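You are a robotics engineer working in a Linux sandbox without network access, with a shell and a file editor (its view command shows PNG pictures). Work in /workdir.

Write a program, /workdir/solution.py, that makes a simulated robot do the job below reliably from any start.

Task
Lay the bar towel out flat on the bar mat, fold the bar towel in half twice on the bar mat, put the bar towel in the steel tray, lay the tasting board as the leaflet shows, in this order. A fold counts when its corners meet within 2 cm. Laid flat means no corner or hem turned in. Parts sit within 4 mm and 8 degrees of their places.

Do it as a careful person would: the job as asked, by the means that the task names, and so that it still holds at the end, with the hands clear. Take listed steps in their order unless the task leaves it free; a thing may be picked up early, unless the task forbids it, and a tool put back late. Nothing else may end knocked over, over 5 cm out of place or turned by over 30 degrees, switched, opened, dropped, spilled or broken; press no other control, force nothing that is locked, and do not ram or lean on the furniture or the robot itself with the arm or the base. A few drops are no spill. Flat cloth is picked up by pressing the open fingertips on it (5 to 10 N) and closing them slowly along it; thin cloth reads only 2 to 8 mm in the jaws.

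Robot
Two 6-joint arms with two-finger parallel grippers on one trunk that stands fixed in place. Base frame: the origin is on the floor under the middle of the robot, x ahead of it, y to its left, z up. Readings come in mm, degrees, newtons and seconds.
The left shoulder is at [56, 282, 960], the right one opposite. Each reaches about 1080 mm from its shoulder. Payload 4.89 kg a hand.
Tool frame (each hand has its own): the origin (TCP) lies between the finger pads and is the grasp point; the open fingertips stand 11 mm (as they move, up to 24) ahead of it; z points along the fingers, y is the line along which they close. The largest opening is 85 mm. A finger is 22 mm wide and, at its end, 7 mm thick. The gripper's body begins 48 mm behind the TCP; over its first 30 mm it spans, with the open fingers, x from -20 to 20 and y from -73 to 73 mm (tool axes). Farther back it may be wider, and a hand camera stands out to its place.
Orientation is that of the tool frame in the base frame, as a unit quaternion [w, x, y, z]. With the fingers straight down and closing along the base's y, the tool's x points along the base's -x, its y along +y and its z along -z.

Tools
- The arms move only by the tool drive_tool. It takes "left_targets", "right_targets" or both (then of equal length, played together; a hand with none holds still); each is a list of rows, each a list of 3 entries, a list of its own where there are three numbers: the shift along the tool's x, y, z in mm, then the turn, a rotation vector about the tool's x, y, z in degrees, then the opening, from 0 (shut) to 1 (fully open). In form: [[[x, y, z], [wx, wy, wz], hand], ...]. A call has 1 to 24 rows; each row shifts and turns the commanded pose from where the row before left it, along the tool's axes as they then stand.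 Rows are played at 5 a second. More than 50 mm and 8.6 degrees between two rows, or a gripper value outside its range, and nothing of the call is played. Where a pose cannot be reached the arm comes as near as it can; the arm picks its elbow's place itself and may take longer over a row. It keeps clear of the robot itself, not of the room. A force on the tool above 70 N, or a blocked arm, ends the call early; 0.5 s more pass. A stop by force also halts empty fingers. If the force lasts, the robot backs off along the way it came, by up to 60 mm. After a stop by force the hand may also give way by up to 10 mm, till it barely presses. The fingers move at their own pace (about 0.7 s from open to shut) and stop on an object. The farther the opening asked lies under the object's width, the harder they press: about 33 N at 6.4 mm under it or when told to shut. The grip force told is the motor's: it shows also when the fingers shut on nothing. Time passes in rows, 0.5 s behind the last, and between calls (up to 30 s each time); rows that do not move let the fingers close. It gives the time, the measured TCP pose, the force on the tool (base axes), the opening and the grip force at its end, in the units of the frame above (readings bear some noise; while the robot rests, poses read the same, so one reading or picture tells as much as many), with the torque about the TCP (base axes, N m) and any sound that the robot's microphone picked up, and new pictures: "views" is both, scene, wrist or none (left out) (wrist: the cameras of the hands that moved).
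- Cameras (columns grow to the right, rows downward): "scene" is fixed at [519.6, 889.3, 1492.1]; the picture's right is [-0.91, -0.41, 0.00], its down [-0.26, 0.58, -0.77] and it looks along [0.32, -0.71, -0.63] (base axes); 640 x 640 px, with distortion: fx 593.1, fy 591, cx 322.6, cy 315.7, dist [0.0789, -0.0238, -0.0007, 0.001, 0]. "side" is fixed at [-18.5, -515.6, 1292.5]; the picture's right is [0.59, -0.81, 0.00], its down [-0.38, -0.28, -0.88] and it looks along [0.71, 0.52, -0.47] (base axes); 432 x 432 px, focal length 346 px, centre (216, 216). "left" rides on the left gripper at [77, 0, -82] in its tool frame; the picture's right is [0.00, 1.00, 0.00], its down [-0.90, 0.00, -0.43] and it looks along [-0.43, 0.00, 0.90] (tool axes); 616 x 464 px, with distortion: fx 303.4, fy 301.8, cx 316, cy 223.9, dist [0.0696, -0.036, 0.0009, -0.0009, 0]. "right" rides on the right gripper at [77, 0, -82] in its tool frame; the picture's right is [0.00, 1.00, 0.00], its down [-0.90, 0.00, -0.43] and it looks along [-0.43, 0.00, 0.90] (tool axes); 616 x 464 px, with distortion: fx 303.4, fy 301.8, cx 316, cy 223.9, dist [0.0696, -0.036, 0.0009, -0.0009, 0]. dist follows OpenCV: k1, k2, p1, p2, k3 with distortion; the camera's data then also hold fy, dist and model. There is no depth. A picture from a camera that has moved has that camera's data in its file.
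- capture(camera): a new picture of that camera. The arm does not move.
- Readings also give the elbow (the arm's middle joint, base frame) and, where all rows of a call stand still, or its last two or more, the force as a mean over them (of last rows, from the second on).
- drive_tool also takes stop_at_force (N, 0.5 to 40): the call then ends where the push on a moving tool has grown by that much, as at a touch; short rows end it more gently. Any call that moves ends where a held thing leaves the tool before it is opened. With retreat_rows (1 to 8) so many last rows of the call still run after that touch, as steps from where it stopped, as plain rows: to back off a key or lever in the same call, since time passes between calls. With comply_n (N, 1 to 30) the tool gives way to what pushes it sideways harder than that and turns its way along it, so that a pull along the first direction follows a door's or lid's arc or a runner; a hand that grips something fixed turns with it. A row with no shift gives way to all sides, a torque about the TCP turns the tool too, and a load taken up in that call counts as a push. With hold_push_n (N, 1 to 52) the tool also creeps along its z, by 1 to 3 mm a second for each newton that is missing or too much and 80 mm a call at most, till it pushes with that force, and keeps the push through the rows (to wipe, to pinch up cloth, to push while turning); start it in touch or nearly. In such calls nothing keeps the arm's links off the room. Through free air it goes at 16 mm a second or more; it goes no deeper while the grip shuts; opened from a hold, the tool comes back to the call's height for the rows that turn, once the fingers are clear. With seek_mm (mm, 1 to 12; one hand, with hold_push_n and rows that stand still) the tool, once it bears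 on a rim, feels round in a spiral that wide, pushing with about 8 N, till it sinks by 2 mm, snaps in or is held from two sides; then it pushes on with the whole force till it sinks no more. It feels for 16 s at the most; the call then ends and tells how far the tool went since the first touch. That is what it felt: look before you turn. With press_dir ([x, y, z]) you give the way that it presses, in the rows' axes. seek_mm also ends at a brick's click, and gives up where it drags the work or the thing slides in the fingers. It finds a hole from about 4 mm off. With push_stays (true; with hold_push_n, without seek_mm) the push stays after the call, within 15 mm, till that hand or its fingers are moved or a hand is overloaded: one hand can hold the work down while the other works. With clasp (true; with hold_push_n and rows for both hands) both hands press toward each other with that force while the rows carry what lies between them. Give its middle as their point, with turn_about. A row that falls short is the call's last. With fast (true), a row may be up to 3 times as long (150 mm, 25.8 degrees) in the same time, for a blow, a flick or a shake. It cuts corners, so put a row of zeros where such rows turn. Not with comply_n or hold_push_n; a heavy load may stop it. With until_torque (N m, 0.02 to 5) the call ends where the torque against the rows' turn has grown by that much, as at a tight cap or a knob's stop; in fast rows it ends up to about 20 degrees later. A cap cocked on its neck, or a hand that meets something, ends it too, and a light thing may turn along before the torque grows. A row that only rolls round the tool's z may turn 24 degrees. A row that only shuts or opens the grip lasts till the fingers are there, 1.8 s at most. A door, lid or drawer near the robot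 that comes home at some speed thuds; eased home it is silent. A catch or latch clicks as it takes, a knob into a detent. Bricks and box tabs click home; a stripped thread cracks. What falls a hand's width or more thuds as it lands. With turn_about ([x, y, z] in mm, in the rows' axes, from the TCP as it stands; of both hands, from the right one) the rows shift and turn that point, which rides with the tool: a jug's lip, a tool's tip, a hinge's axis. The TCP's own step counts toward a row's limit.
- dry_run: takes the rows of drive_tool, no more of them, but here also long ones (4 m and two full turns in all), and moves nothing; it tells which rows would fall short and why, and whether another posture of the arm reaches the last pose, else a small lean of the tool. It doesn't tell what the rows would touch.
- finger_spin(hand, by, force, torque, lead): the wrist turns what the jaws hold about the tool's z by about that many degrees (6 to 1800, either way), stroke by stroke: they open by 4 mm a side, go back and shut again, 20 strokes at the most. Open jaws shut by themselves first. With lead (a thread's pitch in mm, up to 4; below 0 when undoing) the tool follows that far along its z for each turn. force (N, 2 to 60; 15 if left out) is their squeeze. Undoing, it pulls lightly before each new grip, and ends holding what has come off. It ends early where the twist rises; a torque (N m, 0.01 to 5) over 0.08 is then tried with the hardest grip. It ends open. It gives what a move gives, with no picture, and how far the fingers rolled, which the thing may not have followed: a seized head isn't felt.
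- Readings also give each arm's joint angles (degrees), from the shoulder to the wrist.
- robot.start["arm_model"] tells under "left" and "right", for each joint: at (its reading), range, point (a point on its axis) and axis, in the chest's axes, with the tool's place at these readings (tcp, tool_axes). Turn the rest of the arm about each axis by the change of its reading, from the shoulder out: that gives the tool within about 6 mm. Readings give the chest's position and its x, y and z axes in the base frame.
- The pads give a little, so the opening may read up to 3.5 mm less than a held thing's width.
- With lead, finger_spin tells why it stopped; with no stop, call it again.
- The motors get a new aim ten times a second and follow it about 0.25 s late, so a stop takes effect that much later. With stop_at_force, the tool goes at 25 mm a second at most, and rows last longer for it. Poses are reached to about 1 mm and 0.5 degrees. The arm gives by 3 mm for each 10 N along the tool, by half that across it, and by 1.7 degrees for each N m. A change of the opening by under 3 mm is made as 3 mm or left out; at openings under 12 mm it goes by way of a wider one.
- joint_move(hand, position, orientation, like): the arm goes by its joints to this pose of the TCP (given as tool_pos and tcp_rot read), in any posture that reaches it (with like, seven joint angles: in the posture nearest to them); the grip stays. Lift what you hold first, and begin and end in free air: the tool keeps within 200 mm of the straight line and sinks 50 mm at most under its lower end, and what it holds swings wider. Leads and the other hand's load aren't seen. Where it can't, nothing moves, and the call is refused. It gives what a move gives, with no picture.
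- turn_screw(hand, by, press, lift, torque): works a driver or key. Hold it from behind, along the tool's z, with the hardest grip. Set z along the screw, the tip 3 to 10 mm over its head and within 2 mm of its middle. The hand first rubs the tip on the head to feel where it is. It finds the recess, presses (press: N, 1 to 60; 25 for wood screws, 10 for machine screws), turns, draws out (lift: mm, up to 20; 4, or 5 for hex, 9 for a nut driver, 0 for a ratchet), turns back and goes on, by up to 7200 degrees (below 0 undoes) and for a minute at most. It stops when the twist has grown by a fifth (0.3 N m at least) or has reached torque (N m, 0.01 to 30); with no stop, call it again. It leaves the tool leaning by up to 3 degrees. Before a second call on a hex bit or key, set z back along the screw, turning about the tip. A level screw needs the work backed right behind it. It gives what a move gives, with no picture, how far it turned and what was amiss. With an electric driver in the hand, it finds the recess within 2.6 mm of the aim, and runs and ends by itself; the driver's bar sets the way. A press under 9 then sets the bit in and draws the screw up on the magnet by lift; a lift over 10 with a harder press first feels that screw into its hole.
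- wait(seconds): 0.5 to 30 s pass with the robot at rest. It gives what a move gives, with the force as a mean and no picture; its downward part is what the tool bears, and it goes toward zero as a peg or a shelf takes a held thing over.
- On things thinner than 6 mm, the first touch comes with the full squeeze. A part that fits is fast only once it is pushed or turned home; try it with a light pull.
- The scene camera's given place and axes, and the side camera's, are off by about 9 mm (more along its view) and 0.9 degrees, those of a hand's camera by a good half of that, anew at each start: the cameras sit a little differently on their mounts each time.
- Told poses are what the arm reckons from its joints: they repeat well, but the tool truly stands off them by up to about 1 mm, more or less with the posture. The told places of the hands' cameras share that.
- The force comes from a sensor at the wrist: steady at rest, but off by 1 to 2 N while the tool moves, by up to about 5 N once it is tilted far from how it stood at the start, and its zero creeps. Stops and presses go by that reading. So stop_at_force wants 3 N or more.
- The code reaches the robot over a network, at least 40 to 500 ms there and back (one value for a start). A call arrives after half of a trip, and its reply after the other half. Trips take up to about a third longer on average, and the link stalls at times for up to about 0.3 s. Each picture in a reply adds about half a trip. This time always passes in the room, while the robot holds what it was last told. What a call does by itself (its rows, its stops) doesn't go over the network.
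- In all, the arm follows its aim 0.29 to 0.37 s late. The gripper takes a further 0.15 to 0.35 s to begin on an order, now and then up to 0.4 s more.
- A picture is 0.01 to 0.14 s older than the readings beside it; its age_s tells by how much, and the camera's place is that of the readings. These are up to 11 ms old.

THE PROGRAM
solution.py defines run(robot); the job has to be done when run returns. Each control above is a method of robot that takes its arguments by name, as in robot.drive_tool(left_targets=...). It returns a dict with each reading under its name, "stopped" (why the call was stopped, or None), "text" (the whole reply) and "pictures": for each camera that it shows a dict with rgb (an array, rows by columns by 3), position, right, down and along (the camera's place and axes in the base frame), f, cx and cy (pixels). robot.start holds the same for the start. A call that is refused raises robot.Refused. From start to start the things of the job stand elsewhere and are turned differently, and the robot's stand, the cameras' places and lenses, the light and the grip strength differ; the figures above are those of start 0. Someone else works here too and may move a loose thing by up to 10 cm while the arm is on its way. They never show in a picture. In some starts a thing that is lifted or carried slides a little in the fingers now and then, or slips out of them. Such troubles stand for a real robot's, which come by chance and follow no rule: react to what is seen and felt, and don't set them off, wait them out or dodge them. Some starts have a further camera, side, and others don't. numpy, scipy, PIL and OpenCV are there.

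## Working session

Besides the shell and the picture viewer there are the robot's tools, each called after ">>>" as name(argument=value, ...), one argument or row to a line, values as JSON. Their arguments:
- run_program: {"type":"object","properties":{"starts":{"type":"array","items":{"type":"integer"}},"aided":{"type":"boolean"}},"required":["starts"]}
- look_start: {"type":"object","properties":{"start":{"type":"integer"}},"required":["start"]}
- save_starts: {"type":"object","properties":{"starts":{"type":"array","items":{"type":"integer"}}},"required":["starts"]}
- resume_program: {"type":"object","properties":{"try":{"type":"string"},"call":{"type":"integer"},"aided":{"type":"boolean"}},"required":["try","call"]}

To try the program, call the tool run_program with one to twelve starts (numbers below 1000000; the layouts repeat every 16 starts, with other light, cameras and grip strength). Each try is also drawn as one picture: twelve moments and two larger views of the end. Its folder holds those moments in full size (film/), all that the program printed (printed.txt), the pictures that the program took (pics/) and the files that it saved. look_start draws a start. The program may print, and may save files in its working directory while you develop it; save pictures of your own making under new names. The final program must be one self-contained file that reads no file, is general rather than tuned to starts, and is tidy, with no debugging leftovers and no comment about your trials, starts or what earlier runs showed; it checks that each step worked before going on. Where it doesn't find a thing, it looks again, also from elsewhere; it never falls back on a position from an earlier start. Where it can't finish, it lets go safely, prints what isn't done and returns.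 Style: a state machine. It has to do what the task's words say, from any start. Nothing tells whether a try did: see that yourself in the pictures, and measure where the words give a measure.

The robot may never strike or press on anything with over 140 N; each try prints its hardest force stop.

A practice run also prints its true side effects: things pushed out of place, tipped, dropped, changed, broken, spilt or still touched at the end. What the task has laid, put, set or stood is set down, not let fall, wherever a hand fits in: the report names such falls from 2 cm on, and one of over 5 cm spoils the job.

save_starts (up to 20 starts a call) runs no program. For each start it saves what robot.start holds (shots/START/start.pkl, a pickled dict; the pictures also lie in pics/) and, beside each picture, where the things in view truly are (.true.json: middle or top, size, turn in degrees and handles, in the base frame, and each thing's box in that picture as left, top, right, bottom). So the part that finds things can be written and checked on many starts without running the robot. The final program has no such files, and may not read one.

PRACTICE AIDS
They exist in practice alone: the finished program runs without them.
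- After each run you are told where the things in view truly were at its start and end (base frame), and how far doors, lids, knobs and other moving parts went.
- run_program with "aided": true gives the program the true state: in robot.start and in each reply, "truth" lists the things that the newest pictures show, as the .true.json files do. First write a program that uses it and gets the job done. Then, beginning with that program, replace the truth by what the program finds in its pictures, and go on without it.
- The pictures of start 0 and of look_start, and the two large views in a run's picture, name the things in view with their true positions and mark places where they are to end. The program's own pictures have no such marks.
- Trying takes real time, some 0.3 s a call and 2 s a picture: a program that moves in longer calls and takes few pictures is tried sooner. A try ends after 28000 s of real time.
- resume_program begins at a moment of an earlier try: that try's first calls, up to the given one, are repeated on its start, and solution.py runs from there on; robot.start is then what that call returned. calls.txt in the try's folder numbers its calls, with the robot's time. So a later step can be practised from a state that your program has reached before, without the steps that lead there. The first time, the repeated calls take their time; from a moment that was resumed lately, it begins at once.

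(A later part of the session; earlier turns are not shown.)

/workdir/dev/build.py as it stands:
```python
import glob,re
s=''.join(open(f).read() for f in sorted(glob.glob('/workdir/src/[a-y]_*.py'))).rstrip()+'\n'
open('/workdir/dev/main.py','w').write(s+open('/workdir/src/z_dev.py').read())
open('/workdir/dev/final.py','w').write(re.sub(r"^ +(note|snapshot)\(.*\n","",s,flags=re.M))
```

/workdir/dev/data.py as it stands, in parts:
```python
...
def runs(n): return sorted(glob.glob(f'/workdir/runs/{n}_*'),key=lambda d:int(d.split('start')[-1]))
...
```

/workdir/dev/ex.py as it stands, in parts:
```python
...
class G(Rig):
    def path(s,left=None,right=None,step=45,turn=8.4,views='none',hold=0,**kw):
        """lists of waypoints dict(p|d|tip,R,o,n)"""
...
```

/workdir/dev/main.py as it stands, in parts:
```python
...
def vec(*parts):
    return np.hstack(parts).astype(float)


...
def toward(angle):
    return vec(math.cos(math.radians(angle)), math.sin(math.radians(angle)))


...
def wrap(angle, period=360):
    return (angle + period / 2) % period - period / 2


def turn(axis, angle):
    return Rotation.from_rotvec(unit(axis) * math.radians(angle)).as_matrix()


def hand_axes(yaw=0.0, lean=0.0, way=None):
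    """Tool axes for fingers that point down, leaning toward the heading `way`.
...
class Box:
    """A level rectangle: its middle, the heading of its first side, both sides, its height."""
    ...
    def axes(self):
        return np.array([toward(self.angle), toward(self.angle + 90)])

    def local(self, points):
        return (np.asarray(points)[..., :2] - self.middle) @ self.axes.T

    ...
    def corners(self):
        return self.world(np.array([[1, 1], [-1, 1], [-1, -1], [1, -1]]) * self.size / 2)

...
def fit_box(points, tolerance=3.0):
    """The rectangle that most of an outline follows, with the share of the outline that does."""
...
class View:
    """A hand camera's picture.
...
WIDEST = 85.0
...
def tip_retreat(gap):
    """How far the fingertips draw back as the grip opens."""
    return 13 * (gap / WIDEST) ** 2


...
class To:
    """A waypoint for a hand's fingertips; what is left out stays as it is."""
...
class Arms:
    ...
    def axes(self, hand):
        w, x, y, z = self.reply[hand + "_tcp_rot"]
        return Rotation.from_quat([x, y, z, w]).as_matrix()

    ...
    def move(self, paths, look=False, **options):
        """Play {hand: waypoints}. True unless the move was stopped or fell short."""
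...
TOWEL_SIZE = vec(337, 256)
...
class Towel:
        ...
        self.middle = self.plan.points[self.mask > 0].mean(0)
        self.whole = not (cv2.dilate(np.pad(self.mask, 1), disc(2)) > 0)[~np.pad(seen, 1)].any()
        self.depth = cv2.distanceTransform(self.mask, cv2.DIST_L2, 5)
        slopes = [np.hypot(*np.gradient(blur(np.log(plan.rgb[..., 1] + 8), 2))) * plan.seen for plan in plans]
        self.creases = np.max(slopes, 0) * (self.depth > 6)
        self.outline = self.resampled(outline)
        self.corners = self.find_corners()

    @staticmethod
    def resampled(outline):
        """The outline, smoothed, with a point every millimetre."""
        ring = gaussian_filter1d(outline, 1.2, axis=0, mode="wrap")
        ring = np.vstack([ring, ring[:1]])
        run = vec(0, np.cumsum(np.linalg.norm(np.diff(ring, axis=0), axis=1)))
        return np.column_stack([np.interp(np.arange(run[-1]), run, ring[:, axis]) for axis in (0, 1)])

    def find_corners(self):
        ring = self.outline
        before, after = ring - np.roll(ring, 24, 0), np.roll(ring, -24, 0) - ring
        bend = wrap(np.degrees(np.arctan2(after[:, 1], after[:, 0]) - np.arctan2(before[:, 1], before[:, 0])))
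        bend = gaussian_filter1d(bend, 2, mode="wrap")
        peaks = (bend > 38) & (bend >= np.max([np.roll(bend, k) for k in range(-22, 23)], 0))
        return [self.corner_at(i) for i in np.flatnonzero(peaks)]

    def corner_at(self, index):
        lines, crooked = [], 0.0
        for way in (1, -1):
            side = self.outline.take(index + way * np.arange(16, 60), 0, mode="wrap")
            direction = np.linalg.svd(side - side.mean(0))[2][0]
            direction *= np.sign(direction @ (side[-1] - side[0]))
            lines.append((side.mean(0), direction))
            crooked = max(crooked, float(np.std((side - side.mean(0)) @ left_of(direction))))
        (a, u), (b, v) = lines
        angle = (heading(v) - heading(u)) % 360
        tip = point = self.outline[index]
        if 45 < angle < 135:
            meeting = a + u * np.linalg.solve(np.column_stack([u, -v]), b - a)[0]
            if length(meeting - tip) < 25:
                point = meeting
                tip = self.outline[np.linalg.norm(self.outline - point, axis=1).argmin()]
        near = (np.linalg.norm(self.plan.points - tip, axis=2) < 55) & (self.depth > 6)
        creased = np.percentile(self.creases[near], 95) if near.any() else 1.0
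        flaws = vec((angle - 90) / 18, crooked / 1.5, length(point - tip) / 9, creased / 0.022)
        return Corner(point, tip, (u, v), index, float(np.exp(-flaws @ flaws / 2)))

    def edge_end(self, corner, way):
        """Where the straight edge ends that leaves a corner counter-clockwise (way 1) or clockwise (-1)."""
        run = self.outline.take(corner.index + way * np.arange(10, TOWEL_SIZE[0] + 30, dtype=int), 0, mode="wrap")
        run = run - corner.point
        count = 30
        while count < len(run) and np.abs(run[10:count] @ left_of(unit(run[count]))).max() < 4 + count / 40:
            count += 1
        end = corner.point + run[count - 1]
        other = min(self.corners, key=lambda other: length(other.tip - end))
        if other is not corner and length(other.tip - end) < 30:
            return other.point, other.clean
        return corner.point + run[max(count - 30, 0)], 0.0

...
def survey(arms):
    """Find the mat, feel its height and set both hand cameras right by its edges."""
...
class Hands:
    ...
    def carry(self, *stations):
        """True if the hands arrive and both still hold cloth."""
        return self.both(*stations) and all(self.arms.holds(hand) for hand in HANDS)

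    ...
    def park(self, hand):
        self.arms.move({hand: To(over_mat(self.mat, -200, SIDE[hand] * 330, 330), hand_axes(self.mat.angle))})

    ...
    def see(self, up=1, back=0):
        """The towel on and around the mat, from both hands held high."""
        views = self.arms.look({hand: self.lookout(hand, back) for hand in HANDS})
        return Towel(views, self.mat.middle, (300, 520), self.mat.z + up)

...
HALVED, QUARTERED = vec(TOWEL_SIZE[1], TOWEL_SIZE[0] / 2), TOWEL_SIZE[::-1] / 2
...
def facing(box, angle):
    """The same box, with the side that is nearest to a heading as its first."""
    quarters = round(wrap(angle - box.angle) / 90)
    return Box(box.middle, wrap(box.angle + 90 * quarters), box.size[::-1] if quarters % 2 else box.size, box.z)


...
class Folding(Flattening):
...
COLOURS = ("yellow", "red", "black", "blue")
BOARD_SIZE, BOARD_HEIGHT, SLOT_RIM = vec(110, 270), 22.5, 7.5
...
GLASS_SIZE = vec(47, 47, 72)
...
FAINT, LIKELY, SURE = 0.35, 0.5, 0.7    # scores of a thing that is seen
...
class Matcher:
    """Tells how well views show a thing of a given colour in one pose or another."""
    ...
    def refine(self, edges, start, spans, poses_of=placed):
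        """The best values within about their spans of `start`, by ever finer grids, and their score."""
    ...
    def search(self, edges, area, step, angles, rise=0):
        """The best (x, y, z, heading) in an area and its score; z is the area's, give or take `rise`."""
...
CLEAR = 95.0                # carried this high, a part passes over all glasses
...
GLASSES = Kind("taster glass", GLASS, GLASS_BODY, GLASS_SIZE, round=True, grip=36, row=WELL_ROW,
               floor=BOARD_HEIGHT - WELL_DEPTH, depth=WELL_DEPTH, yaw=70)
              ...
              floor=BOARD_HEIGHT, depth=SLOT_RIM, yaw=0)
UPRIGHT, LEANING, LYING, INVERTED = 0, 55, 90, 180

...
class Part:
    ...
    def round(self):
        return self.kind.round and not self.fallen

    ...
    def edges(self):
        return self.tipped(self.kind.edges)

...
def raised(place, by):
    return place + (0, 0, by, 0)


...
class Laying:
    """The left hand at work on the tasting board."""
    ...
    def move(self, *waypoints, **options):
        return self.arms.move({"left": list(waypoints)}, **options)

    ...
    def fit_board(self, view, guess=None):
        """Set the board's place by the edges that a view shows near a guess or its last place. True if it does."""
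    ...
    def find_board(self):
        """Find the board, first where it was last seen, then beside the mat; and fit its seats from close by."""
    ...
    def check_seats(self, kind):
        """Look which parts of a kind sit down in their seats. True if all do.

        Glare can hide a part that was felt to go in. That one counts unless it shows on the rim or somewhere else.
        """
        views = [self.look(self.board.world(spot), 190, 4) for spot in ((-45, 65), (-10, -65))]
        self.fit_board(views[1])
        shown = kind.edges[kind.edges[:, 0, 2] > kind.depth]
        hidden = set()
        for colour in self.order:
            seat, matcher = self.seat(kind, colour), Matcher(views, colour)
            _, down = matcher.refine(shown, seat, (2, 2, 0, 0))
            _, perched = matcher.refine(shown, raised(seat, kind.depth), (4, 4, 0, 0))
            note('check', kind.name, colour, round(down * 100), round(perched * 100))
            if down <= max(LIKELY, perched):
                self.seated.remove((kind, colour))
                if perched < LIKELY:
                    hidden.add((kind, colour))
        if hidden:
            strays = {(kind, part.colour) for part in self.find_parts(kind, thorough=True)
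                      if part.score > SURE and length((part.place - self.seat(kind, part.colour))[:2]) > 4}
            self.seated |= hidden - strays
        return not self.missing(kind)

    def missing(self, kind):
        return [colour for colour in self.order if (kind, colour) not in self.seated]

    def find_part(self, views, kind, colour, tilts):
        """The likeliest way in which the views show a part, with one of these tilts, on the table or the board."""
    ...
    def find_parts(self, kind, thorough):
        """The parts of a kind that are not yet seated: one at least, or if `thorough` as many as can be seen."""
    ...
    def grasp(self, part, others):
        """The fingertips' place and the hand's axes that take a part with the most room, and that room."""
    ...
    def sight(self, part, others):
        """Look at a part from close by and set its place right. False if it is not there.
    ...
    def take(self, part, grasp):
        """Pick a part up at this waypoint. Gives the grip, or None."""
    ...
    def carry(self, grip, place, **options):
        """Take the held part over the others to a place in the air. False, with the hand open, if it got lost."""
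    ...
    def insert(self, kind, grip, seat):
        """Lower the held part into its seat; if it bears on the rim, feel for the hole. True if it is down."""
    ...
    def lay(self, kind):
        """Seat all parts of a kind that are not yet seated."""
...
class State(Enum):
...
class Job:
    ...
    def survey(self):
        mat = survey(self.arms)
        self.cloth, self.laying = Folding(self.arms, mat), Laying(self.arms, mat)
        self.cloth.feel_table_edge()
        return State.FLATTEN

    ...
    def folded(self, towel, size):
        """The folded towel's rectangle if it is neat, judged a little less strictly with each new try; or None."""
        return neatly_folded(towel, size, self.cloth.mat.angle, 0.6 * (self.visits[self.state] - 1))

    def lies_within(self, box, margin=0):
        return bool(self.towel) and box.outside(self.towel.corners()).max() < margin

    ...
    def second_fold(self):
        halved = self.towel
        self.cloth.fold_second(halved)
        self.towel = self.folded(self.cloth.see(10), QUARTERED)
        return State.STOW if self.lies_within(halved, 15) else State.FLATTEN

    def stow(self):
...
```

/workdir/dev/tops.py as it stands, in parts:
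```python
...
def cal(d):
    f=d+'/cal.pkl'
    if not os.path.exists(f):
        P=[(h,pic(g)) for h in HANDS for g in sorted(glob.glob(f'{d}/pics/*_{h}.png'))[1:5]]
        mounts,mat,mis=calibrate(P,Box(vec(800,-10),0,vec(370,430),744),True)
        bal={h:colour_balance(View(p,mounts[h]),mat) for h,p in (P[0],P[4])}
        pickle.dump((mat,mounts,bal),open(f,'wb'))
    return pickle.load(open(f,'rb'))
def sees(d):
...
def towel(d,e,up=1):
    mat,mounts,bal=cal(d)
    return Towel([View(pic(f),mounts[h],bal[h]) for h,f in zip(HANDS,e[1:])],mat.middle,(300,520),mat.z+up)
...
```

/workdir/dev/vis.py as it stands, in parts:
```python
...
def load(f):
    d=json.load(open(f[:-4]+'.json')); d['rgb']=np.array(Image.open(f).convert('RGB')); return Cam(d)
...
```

View /workdir/view/m208.png

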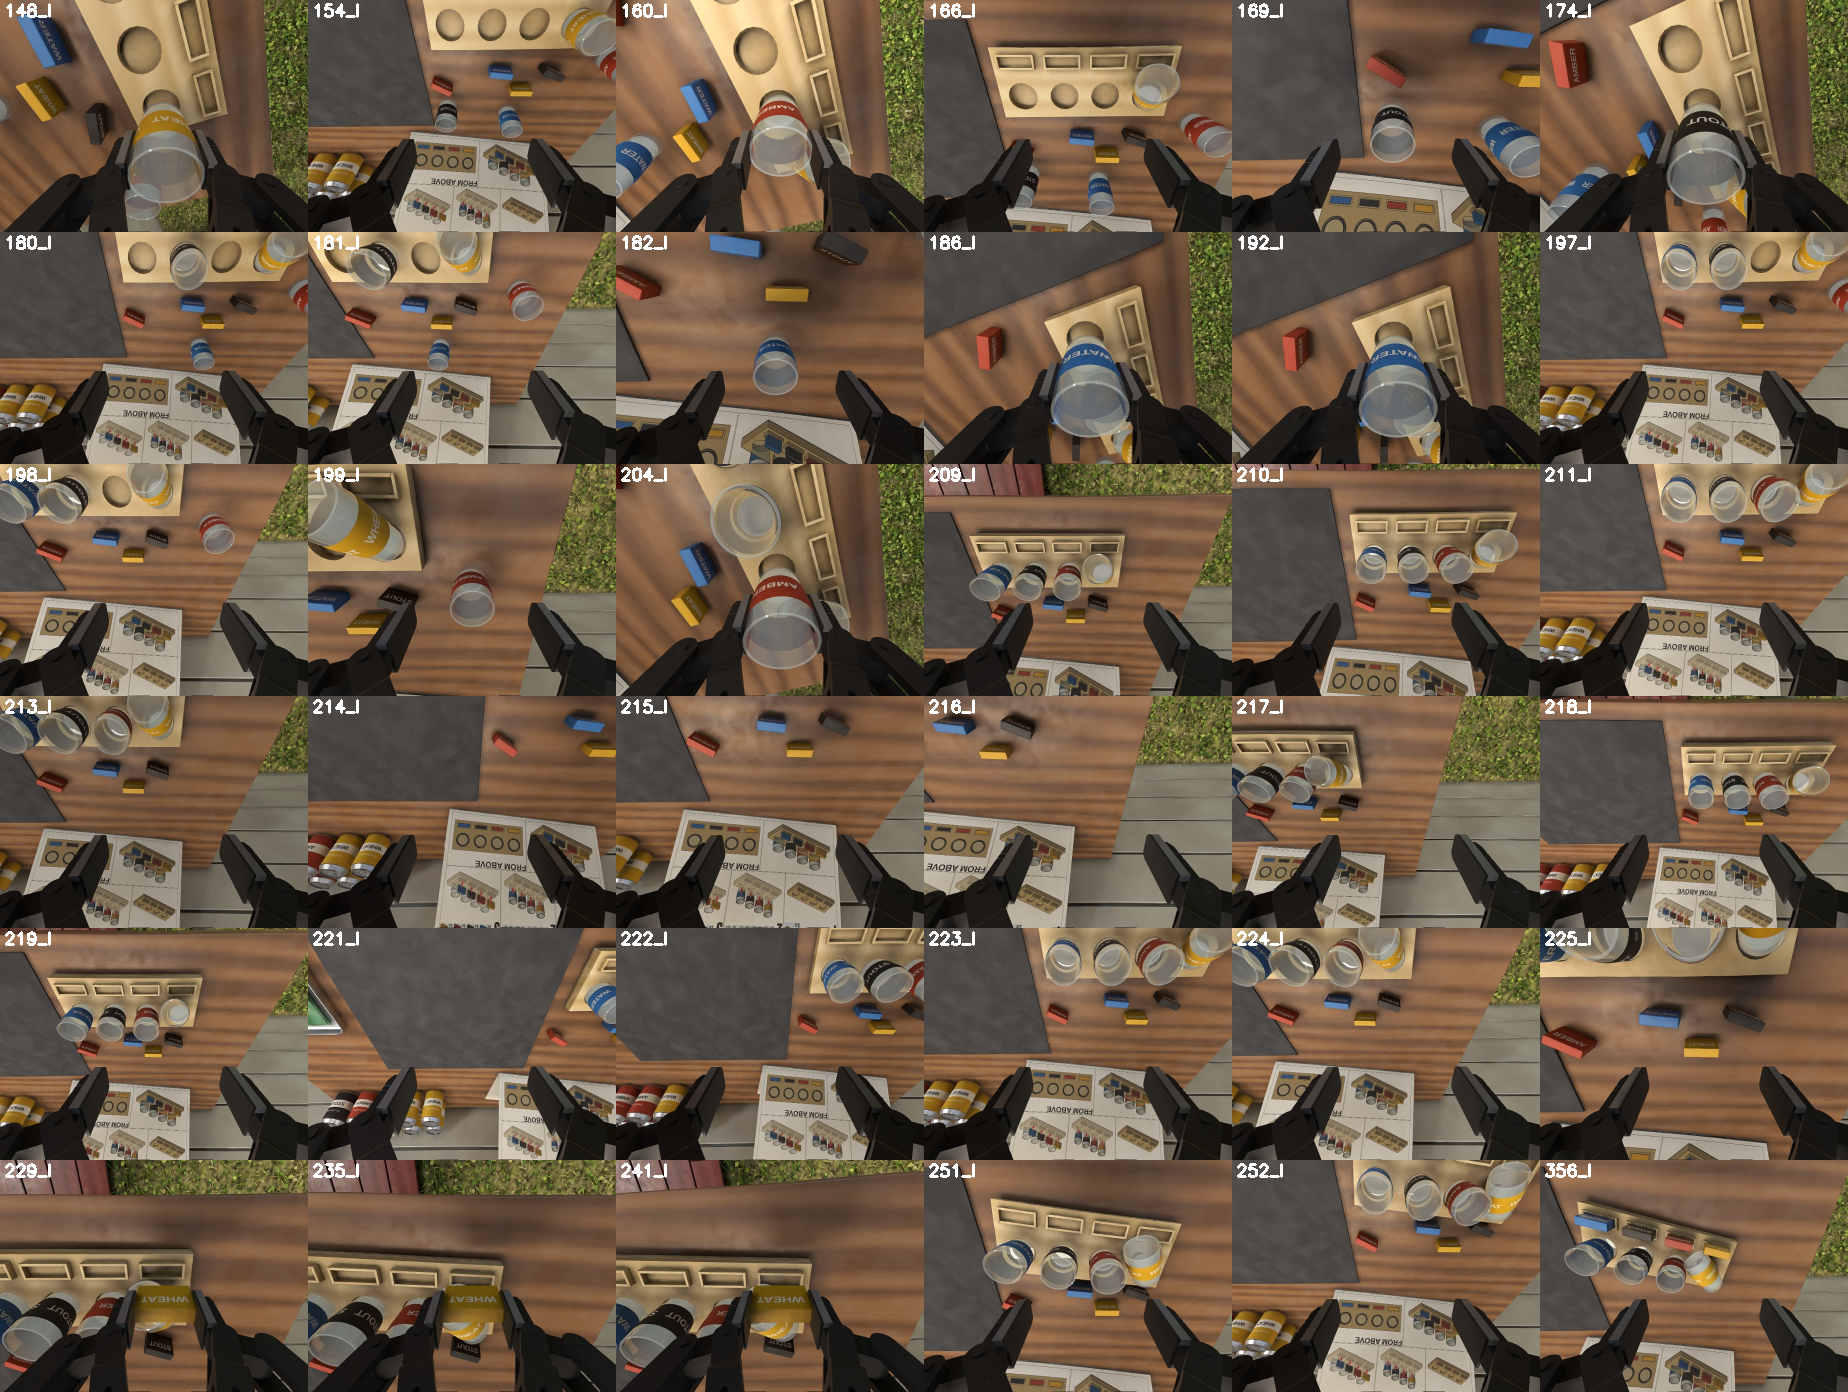

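View /workdir/view/m207.png

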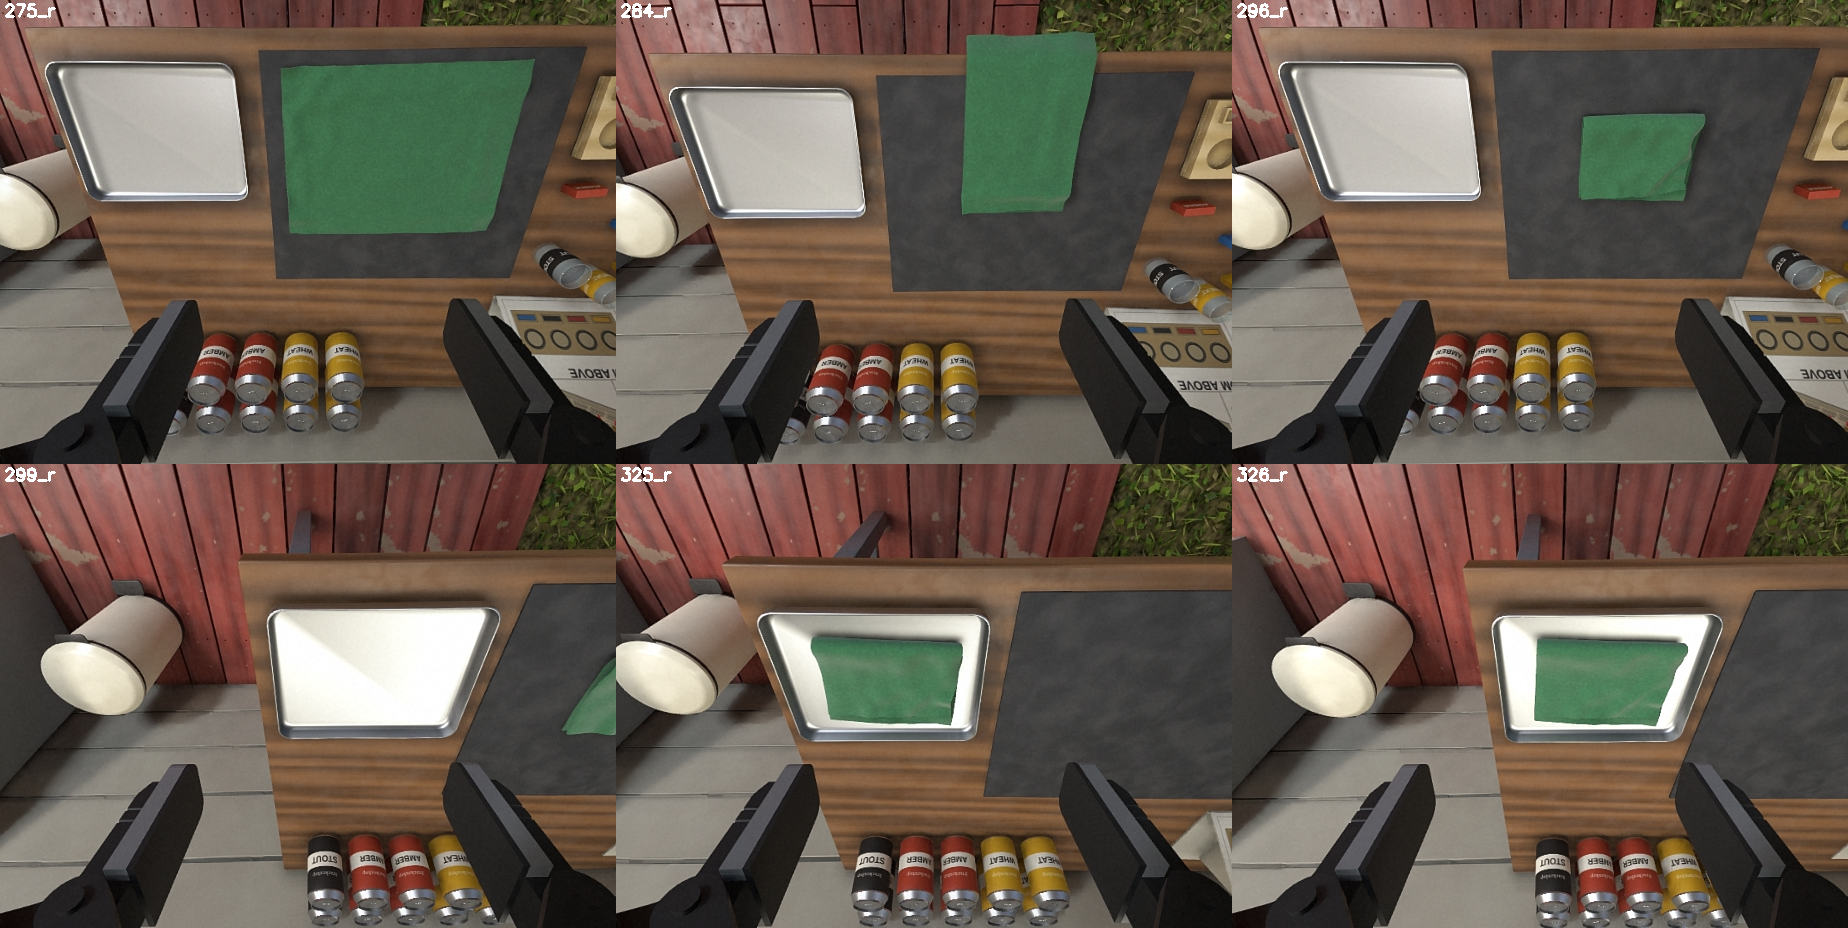

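```bash
cd /workdir; cat dev/tops.py; sed -n 125,181p src/i_things.py; stat -c '%y %n' runs/076_start211/pics/{001,300,600,900}* runs/076_start209/calls.txt runs/076_start211/calls.txt 2>/dev/null | cut -c12-19,36-; cat > dev/t_rumple.py <<'E'
import sys; sys.path.insert(0,'/workdir/dev')
from tops import *
for d in runs(sys.argv[1]):
    S=sees(d)
    for k,e in list(enumerate(S))[-2:]:
        t=towel(d,e,10)
        if not t.found: continue
        box,share=fit_box(t.outline); f=t.area/TOWEL_SIZE.prod()
        if share>0.7 and 0.22<f<0.3:
            box=facing(box,0); c=box.corners()
            near=[(np.linalg.norm(t.plan.points-p,axis=2)<50)&(t.depth>8) for p in c]
            i=int(np.argmax([box.local(p)@(1,1) for p in c]))
            print(d[-3:],k,box.middle.round(),[round(1000*float(np.percentile(t.creases[near[i]],q))) for q in (50,90,97)],flush=True)
E
(timeout 100 python3 dev/t_rumple.py 076 > /tmp/a.txt 2>&1 &  timeout 100 python3 dev/t_rumple.py 075 > /tmp/b.txt 2>&1; wait); cat /tmp/a.txt /tmp/b.txt
```

```text
"top views that an unaided run saw, rebuilt from its pictures"
import sys,os; sys.path.insert(0,'/workdir/dev')
import main
from main import *; from data import *
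def cal(d):
    f=d+'/cal.pkl'
    if not os.path.exists(f):
        P=[(h,pic(g)) for h in HANDS for g in sorted(glob.glob(f'{d}/pics/*_{h}.png'))[1:5]]
        mounts,mat,mis=calibrate(P,Box(vec(800,-10),0,vec(370,430),744),True)
        bal={h:colour_balance(View(p,mounts[h]),mat) for h,p in (P[0],P[4])}
        pickle.dump((mat,mounts,bal),open(f,'wb'))
    return pickle.load(open(f,'rb'))
def sees(d):
    "(call, views) at the lookout"
    mat,mounts,bal=cal(d); out=[]
    for f in sorted(glob.glob(d+'/pics/*_left.png')):
        g=f.replace('_left','_right')
        if not os.path.exists(g): continue
        p=json.load(open(f[:-4]+'.json'))['position']
        if abs(p[0]-643)<8 and abs(p[2]-1219)<8: out.append((int(os.path.basename(f).split('_')[0]),f,g))
    return out
def towel(d,e,up=1):
    mat,mounts,bal=cal(d)
    return Towel([View(pic(f),mounts[h],bal[h]) for h,f in zip(HANDS,e[1:])],mat.middle,(300,520),mat.z+up)
def tile(t,title,s=0.4):
    im=show(t.plan,gain=1.5)
    if t.found:
        for c in t.corners:
            if c.clean>0.02: q=px(t.plan,c.tip); label(im,f'{c.clean*100:.0f}',(q[0]-15,q[1]-6),(255,255,255),0.9)
    q=px(t.plan,(785,-10)); im=np.ascontiguousarray(im[max(q[1]-225,0):q[1]+225,max(q[0]-250,0):q[0]+250])
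    return label(cv2.resize(im,None,fx=s,fy=s,interpolation=cv2.INTER_AREA),title,(3,12),s=0.42)
if __name__=='__main__':
    d=f'/workdir/runs/{sys.argv[1]}_start{sys.argv[2]}'; T={int(l.split()[0]):float(l.split()[1]) for l in open(d+'/calls.txt')}
    S=sees(d); a,b=(int(sys.argv[3]),int(sys.argv[4])) if len(sys.argv)>4 else (0,999); s=float(sys.argv[5]) if len(sys.argv)>5 else 0.4
    ims=[]
    for k,e in list(enumerate(S))[a:b]:
        t=towel(d,e); ims.append(tile(t,f"{k} #{e[0]} {t.area/TOWEL_SIZE.prod()*100 if t.found else 0:.0f}%",s))
    grid(ims,int(4/s),out=f'/workdir/view/t{sys.argv[2]}.png'); print(len(S))

    def refine(self, edges, start, spans, poses_of=placed):
        """The best values within about their spans of `start`, by ever finer grids, and their score."""
        best, steps = vec(start), vec(spans) / 2
        while steps[:2].max() > 0.08:
            tried = best + grid(*[np.arange(-2, 3) * step if step else [0] for step in steps])
            best = tried[self.scores(edges, *poses_of(tried), max(steps[:2].max(), 0.8)).argmax()]
            steps = steps / 2
        return best, float(self.scores(edges, *poses_of(best[None]), 2.0)[0])

    def search(self, edges, area, step, angles, rise=0):
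        """The best (x, y, z, heading) in an area and its score; z is the area's, give or take `rise`."""
        spots = area.world(grid(*[np.arange(-side / 2, side / 2, step) for side in area.size]))
        middles = at_height(spots, area.z + edges[:, 0, 2].mean())[None]
        votes = np.zeros(len(spots))
        for view, image in zip(self.views, self.images):
            sizes = np.sort(np.ptp(edges[:, 0, :2], axis=0)) * view.focal[0] / (view.position[2] - area.z)
            narrow, wide = (np.ones((int(size) + 1,) * 2) for size in sizes * (1, 1.3))
            stands_out, seen = view.sample(middles, cv2.dilate(image[..., 0], narrow) - cv2.erode(image[..., 0], wide))
            votes += seen[0] * (np.minimum(stands_out[0], 1) - 0.65)
        places = np.array([vec(spot, area.z, angle) for spot in spots[votes > 0] for angle in angles])
        if not len(places):
            return vec(area.middle, area.z, 0), 0.0
        for some, kept in ((edges[::5], 300), (edges, 1)):
            scores = np.concatenate([self.scores(some, *placed(places[i:i + 300]), step)
                                     for i in range(0, len(places), 300)])
            places = places[np.argsort(-scores)[:kept]]
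        return self.refine(edges, places[0], (step, step, rise, np.ptp(angles[:2])))


def order_on_leaflet(view):
    """The colours of the name blocks in the leaflet's view from above, from the robot's left; or None."""
    images = {colour: likeness(view, colour) for colour in COLOURS}
    blobs = []
    for colour in ("yellow", "red", "blue"):
        _, _, stats, middles = cv2.connectedComponentsWithStats((images[colour] > 0.5).astype(np.uint8))
        blobs += [(colour, middle) for (_, _, wide, high, area), middle in zip(stats, middles)
                  if 40 < area < 1500 and wide > 1.5 * high]
    along = np.linspace(-0.22, 0.22, 7)
    best, order = 0.6, None
    for (first, a), (second, b) in itertools.combinations(blobs, 2):
        for row in itertools.permutations(COLOURS) if first != second else ():
            pitch = (b - a) / (row.index(second) - row.index(first))
            if not 15 < pitch[0] < 90 or abs(pitch[1]) > 0.6 * pitch[0]:
                continue
            marks = []
            for i, colour in enumerate(row):
                middle = a + (i - row.index(first)) * pitch
                inside = middle + along[:, None] * pitch
                around = np.vstack([inside + 0.25 * left_of(pitch), inside - 0.25 * left_of(pitch),
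                                    middle + 0.5 * np.array([pitch, -pitch])])
                inner, outer = (map_coordinates(images[colour], pixels.T[::-1], order=1) for pixels in (inside, around))
                marks.append(inner.mean() - outer.mean())
            if min(marks) > best:
                best, order = min(marks), row if view.axes[0, 1] < 0 else row[::-1]
    note('leaflet', best, order)
    return order
00:00:00 runs/076_start211/pics/001_left.json
00:00:00 runs/076_start211/pics/001_left.png
00:00:00 runs/076_start211/pics/001_right.json
00:00:00 runs/076_start211/pics/001_right.png
00:00:00 runs/076_start211/pics/900_left.json
00:00:00 runs/076_start211/pics/900_left.png
00:00:00 runs/076_start209/calls.txt
00:00:00 runs/076_start211/calls.txt
204 21 [760. -21.] [3, 7, 14]
205 24 [760. -19.] [4, 7, 10]
206 29 [758. -22.] [5, 10, 13]
207 22 [759. -16.] [12, 34, 70]
208 5 [759. -15.] [6, 15, 21]
209 7 [761. -20.] [4, 7, 14]
210 15 [761. -17.] [5, 9, 15]
211 95 [760. -21.] [4, 10, 12]
212 12 [760. -21.] [5, 8, 10]
213 8 [759. -22.] [5, 7, 8]
214 12 [759. -22.] [4, 6, 7]
215 9 [758. -17.] [5, 9, 10]
192 18 [758. -21.] [5, 8, 10]
193 8 [759. -20.] [4, 7, 9]
195 11 [760. -21.] [4, 6, 7]
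196 11 [758. -18.] [3, 5, 6]
197 35 [759. -19.] [4, 6, 8]
198 12 [764. -15.] [5, 8, 11]
200 58 [763. -17.] [6, 11, 13]
201 44 [764. -20.] [5, 10, 22]
202 10 [759. -19.] [4, 6, 7]
203 23 [757. -18.] [5, 8, 10]
```

```bash
cd /workdir; cat > dev/t_askew.py <<'E'
import sys; sys.path.insert(0,'/workdir/dev')
from tops import *
class A: pass
def checks(d):
    out=[]; fs=sorted(glob.glob(d+'/pics/*_left.png'),key=lambda f:int(os.path.basename(f).split('_')[0]))
    P=[json.load(open(f[:-4]+'.json'))['position'] for f in fs]
    for i in range(1,len(fs)-1):
        a,b=vec(P[i]),vec(P[i+1])
        if abs(a[2]-b[2])<3 and 1000<a[2]<1050 and a[1]>350 and abs(a[1]-b[1]-130)<12 and abs(b[0]-a[0]-35)<12: out.append(fs[i:i+2])
    return out
for d in runs(sys.argv[1]):
    if len(sys.argv)>2 and d[-3:] not in sys.argv[2:]: continue
    mat,mounts,bal=cal(d); C=checks(d)
    for pair in C[:1]:
        views=[View(pic(f),mounts['left'],bal['left']) for f in pair]
        L=Laying(None,mat); L.order=COLOURS; L.board=Box(vec(705,370),0,BOARD_SIZE,L.table); ok=L.fit_board(views[1]); kind=GLASSES
        shown = kind.edges[kind.edges[:, 0, 2] > kind.depth]
        for colour in (COLOURS if d[-3:]=='208' else ('yellow','black')):
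            seat,m=L.seat(kind,colour),Matcher(views,colour)
            down=m.refine(shown,seat,(2,2,0,0))[1]; per=m.refine(shown,raised(seat,kind.depth),(4,4,0,0))[1]; r=[]
            for tilt in (12,20,30):
                p=Part(kind,colour,None,tilt)
                pl,sc=m.search(p.edges,Box(seat[:2],0,vec(40,40),seat[2]),4,np.arange(0,360,30),6); r.append((tilt,(pl-seat).round().tolist(),round(sc*100)))
            print(d[-3:],pair[0][-12:-9],ok,colour,round(down*100),round(per*100),r,flush=True)
E
(timeout 60 python3 dev/t_askew.py 076 208 204 205 206 207 209 > /tmp/a.txt 2>&1 &  timeout 60 python3 dev/t_askew.py 076 210 211 212 213 214 215 > /tmp/b.txt 2>&1; wait); cat /tmp/a.txt /tmp/b.txt
```

```text
204 366 True yellow 75 53 [(12, [2.0, 1.0, -4.0, -2.0], 53), (20, [-0.0, 0.0, -4.0, 161.0], 47), (30, [0.0, -1.0, -7.0, 47.0], 48)]
204 366 True black 79 56 [(12, [-4.0, 0.0, -8.0, 7.0], 59), (20, [2.0, 0.0, -8.0, 298.0], 55), (30, [1.0, 1.0, -9.0, 18.0], 54)]
205 406 True yellow 75 50 [(12, [1.0, 0.0, -4.0, 15.0], 52), (20, [0.0, -1.0, -5.0, 48.0], 50), (30, [-1.0, -2.0, -6.0, 29.0], 45)]
205 406 True black 83 56 [(12, [0.0, 1.0, -5.0, 299.0], 60), (20, [1.0, 0.0, -9.0, 311.0], 56), (30, [-0.0, 1.0, -9.0, 15.0], 54)]
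206 474 True yellow 76 49 [(12, [1.0, 1.0, -5.0, -16.0], 54), (20, [0.0, 0.0, -6.0, 260.0], 50), (30, [-1.0, 0.0, -8.0, 25.0], 49)]
206 474 True black 84 48 [(12, [-4.0, 0.0, -7.0, 8.0], 62), (20, [-2.0, 2.0, -2.0, 229.0], 50), (30, [1.0, 1.0, -9.0, 42.0], 52)]
207 379 True yellow 78 50 [(12, [1.0, 2.0, -7.0, 53.0], 55), (20, [1.0, 2.0, -9.0, 32.0], 54), (30, [4.0, 5.0, -1.0, 226.0], 44)]
207 379 True black 83 48 [(12, [4.0, 4.0, -3.0, 217.0], 63), (20, [0.0, 2.0, -7.0, 230.0], 55), (30, [1.0, 1.0, -11.0, 256.0], 47)]
208 209 True yellow 14 10 [(12, [-26.0, -13.0, -8.0, 198.0], 29), (20, [-23.0, -12.0, -9.0, 199.0], 30), (30, [-20.0, -12.0, 6.0, 198.0], 45)]
208 209 True red 70 45 [(12, [1.0, 2.0, -5.0, 53.0], 50), (20, [2.0, 2.0, -8.0, 45.0], 48), (30, [-2.0, -0.0, -5.0, 26.0], 43)]
208 209 True black 84 49 [(12, [0.0, 2.0, -5.0, 33.0], 58), (20, [-0.0, 1.0, -7.0, 232.0], 55), (30, [1.0, 2.0, -10.0, 49.0], 51)]
208 209 True blue 76 52 [(12, [1.0, 1.0, -5.0, 61.0], 55), (20, [2.0, -0.0, -12.0, 289.0], 52), (30, [0.0, 2.0, -7.0, 47.0], 44)]
209 211 True yellow 74 48 [(12, [2.0, 1.0, -5.0, 318.0], 53), (20, [1.0, 0.0, -6.0, 260.0], 50), (30, [2.0, 0.0, -8.0, 296.0], 42)]
209 211 True black 85 56 [(12, [3.0, 4.0, -4.0, 240.0], 64), (20, [-0.0, 1.0, -4.0, 227.0], 52), (30, [1.0, 1.0, -9.0, 42.0], 52)]
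210 303 True yellow 80 51 [(12, [0.0, 0.0, -5.0, 26.0], 56), (20, [0.0, 0.0, -8.0, 42.0], 54), (30, [-2.0, -1.0, -6.0, 19.0], 49)]
210 303 True black 84 57 [(12, [-4.0, -0.0, -7.0, 7.0], 64), (20, [1.0, 0.0, -8.0, 343.0], 59), (30, [1.0, 1.0, -9.0, 19.0], 56)]
211 955 True yellow 79 53 [(12, [1.0, 1.0, -6.0, 28.0], 58), (20, [1.0, 1.0, -8.0, 32.0], 56), (30, [-0.0, -1.0, -7.0, 56.0], 49)]
211 955 True black 85 50 [(12, [-5.0, 2.0, -8.0, -10.0], 59), (20, [0.0, 1.0, -8.0, 323.0], 59), (30, [-0.0, 1.0, -9.0, 39.0], 52)]
212 257 True yellow 76 50 [(12, [0.0, 2.0, -5.0, 52.0], 53), (20, [0.0, 1.0, -8.0, 36.0], 50), (30, [-2.0, -0.0, -7.0, 34.0], 47)]
212 257 True black 84 54 [(12, [0.0, 1.0, -5.0, 318.0], 58), (20, [0.0, 1.0, -7.0, 326.0], 55), (30, [1.0, 1.0, -9.0, 23.0], 51)]
213 215 True yellow 73 47 [(12, [1.0, 2.0, -6.0, 307.0], 53), (20, [0.0, 0.0, -6.0, 264.0], 50), (30, [5.0, 4.0, -0.0, 224.0], 41)]
213 215 True black 85 56 [(12, [-4.0, 4.0, -8.0, 330.0], 62), (20, [1.0, 1.0, -9.0, 307.0], 55), (30, [0.0, 1.0, -10.0, 24.0], 54)]
214 271 True yellow 77 50 [(12, [1.0, 2.0, -5.0, 76.0], 53), (20, [1.0, 2.0, -8.0, 32.0], 51), (30, [1.0, 1.0, -10.0, 59.0], 47)]
214 271 True black 87 52 [(12, [3.0, 1.0, 1.0, 176.0], 63), (20, [3.0, 6.0, -2.0, 232.0], 53), (30, [-0.0, 1.0, -9.0, 350.0], 51)]
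215 240 True yellow 75 49 [(12, [1.0, 2.0, -6.0, 86.0], 53), (20, [1.0, 2.0, -9.0, 41.0], 51), (30, [-1.0, 0.0, -8.0, 44.0], 47)]
215 240 True black 82 49 [(12, [4.0, 4.0, -4.0, 220.0], 59), (20, [-1.0, 1.0, -6.0, 227.0], 51), (30, [2.0, 1.0, -11.0, 47.0], 49)]
```

```bash
cd /workdir; cat > dev/t_askew2.py <<'E'
import sys; sys.path.insert(0,'/workdir/dev')
from tops import *
d='/workdir/runs/076_start208'; mat,mounts,bal=cal(d)
V=lambda *ks:[View(pic(f'{d}/pics/{k}_left.png'),mounts['left'],bal['left']) for k in ks]
L=Laying(None,mat); L.order=COLOURS; L.board=Box(vec(705,370),0,BOARD_SIZE,L.table); L.fit_board(V(210)[0]); seat=L.seat(GLASSES,'yellow'); print(seat)
for ks in ((209,210),(211,213),(217,218),(218,219)):
    views=V(*ks); m=Matcher(views,'yellow'); r=[]
    for tilt in (30,38,45,55):
        p=Part(GLASSES,'yellow',None,tilt)
        pl,sc=m.search(p.edges,Box(seat[:2],0,vec(80,80),seat[2]+4),4,np.arange(0,360,15),8); r.append((tilt,(pl-seat).round().tolist(),round(sc*100)))
    p=L.find_part(views,GLASSES,'yellow',(UPRIGHT,LYING,LEANING,INVERTED))
    print(ks,r,'|',p.tilt,None if p.place is None else (p.place-seat).round(),round(p.score*100),flush=True)
E
timeout 60 python3 dev/t_askew2.py; grep -h "^check" runs/07[0-4]*/printed.txt | awk '$(NF-1)<52' | sort | uniq -c | head -30; grep -h "^check" runs/0*/printed.txt | wc -l; grep -h -c "^sought" runs/07[0-4]*/printed.txt | tr '\n' ' '
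```

```text
[721.7 468.8 750.    0.2]
(209, 210) [(30, [-22.0, -14.0, 10.0, 196.0], 47), (38, [-15.0, -6.0, -5.0, 205.0], 52), (45, [-15.0, -6.0, -4.0, 206.0], 48), (55, [-15.0, -6.0, -3.0, 197.0], 36)] | 0 [121. -55. -10.  -0.] 46
(211, 213) [(30, [-22.0, -10.0, 2.0, 226.0], 54), (38, [-15.0, -7.0, -5.0, 202.0], 72), (45, [-16.0, -7.0, -2.0, 209.0], 65), (55, [-16.0, -7.0, 0.0, 207.0], 52)] | 90 [104. -55. -10.   1.] 44
(217, 218) [(30, [-21.0, -11.0, 3.0, 161.0], 46), (38, [-15.0, -7.0, -5.0, 205.0], 70), (45, [-14.0, -6.0, -4.0, 204.0], 70), (55, [-14.0, -6.0, -1.0, 212.0], 52)] | 55 [-14.  -6.  -1. 212.] 46
(218, 219) [(30, [-43.0, -47.0, 10.0, 119.0], 25), (38, [0.0, -47.0, 3.0, 242.0], 25), (45, [0.0, -47.0, 1.0, 237.0], 22), (55, [5.0, -44.0, 6.0, 242.0], 21)] | 180 [127. -56. -10.  -0.] 42
0
0 0 0 0 0 0 0 0 0 0 0 0 0 0 0 0 0 0 0 0 0 0 0 0 0 0 0 
```

```bash
cd /workdir; python3 - <<'E'
def sub(path, a, b):
    s=open(path).read(); assert s.count(a)==1,(path,a,s.count(a)); open(path,'w').write(s.replace(a,b))
J='src/j_board.py'
sub(J,'UPRIGHT, LEANING, LYING, INVERTED = 0, 55, 90, 180','UPRIGHT, ASKEW, LEANING, LYING, INVERTED = 0, 40, 55, 90, 180')
sub(J,'''                if perched < LIKELY:
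                    hidden.add((kind, colour))
''','''                lean = self.lean_in_well(matcher, seat, max(down, perched, FAINT)) if kind.round else None
                if lean is not None:
                    self.straighten(seat, lean)
                elif perched < LIKELY:
                    hidden.add((kind, colour))
''')
sub(J,'''        for colour in self.order:
            seat, matcher = self.seat(kind, colour), Matcher(views, colour)
''','''        for colour in [colour for colour in self.order if (kind, colour) in self.seated]:
            seat, matcher = self.seat(kind, colour), Matcher(views, colour)
''')
sub(J,'''    def missing(self, kind):
''','''    @staticmethod
    def lean_in_well(matcher, seat, least):
        """The heading toward which a glass leans in its well, if that scores clearly over `least`; or None."""
        edges, area = Part(GLASSES, None, seat, ASKEW).edges, Box(seat[:2], 0, vec(56, 56), seat[2])
        place, score = matcher.search(edges, area, 4, np.arange(0, 360, 15), 6)
        note('askew', place - seat, round(score * 100))
        return place[3] if score > least + 0.05 else None

    def straighten(self, seat, lean):
        """Squeeze a glass that leans in its well upright between the fingers."""
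        width = GLASS_SIZE[0]
        tip = seat[:3] + (0, 0, GLASSES.grip - tip_retreat(width))
        beside = tip + vec(20 * toward(lean), -8)
        self.move(To(beside + (0, 0, CLEAR), hand_axes(wrap(lean + 90, 180)), WIDEST), To())
        if self.move(To(beside, step=10), stop_at_force=6):
            self.move(To(tip, gap=width, rows=10), To(gap=width - 6, rows=2), To(rows=3), To(gap=width + 12, rows=3))
        self.move(To(rows=3), To(by=(0, 0, CLEAR), step=15))

    def missing(self, kind):
''')
sub('src/d_towel_sight.py','''        near = (np.linalg.norm(self.plan.points - tip, axis=2) < 55) & (self.depth > 6)
''','''        near = (np.linalg.norm(self.plan.points - tip, axis=2) < 55) & (self.depth > 6)
''')
sub('src/d_towel_sight.py','''    def edge_end(self, corner, way):
''','''    def rumpled(self, corner):
        """How deep the creases near a corner look; over one, the top layer does not lie flat there."""
        near = (np.linalg.norm(self.plan.points - corner, axis=2) < 50) & (self.depth > 8)
        return np.percentile(self.creases[near], 90) / 0.024

    def edge_end(self, corner, way):
''')
sub('src/k_job.py','''        self.towel = self.folded(self.cloth.see(10), QUARTERED)
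        return State.STOW if self.lies_within(halved, 15) else State.FLATTEN
''','''        seen = self.cloth.see(10)
        self.towel = self.folded(seen, QUARTERED)
        met = self.lies_within(halved, 15) and seen.rumpled(self.towel.corners()[0]) < 0.9 + self.visits[self.state] / 10
        return State.STOW if met else State.FLATTEN
''')
sub('src/k_job.py','''        met = self.lies_within(halved, 15) and seen.rumpled(self.towel.corners()[0]) < 0.9 + self.visits[self.state] / 10
        return State.STOW if met else State.FLATTEN
''','''        if self.lies_within(halved, 15) and seen.rumpled(self.towel.corners()[0]) < 0.9 + self.visits[self.state] / 10:
            return State.STOW
        return State.FLATTEN
''')
E
python3 dev/build.py; awk 'length>120' dev/final.py; grep -n "def corners" -A4 dev/final.py; cat src/z_dev.py; grep -n "def note\|def snapshot" -A3 dev/main.py
cat > dev/t_lean.py <<'E'

def note(*a): print(*[np.round(x,1).tolist() if isinstance(x,np.ndarray) else x for x in a])
def run(robot):
    arms=Arms(robot); mat=survey(arms); L=Laying(arms,mat); Folding(arms,mat).park('right'); L.find_board(); L.order=COLOURS
    k=int(abs(robot.start['left_tool_pos'][0]*10))%3; h=(200,165,230)[k]; colour=('yellow','red','blue')[k]
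    parts=L.find_parts(GLASSES,True); part=[p for p in parts if p.colour==colour][0]; others=[p for p in parts if p is not part]
    L.sight(part,others); grip=L.take(part,L.grasp(part,others)[0]); seat=L.seat(GLASSES,colour)
    L.carry(grip,raised(seat+(0,0,0,h-180),60))
    R=turn((0,0,1),h)@turn((0,1,0),40)@turn((0,0,1),-180); axes=R@grip.axes.T
    foot=seat[:3]+vec(16*toward(h),40)-36*R[:,2]; tip=foot-axes@grip.origin
    L.move(To(tip+(0,0,40),axes),To()); L.move(To(tip,step=5),stop_at_force=4)
    L.move(To(gap=58,rows=3),To(rows=4),To(by=60*R[:,2],step=10),To(by=(0,0,80)))
    L.seated={(GLASSES,colour)}; print('HEADING',h,colour)
    L.check_seats(GLASSES); print('seated',len(L.seated)); L.seated={(GLASSES,colour)}
    L.check_seats(GLASSES); print('seated',len(L.seated))
    L.seated={(GLASSES,c) for c in COLOURS if c!=colour}
    L.lay(GLASSES); L.seated={(GLASSES,colour)}; L.check_seats(GLASSES); print('seated',len(L.seated))
    raise SystemError('end of the practice piece')
E
cat dev/main.py dev/t_lean.py | sed "s/note('found'.*/pass/" > solution.py; python3 -m py_compile solution.py
```

```text
88:    def corners(self):
89-        return self.world(np.array([[1, 1], [-1, 1], [-1, -1], [1, -1]]) * self.size / 2)
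90-
91-    def outside(self, points):
92-        """How far the points lie outside; below zero inside."""
def note(*a): pass
def snapshot(t): pass
def remedy(w,t): return False
1965:def note(*a): pass
1966:def snapshot(t): pass
1967-def remedy(w,t): return False
```

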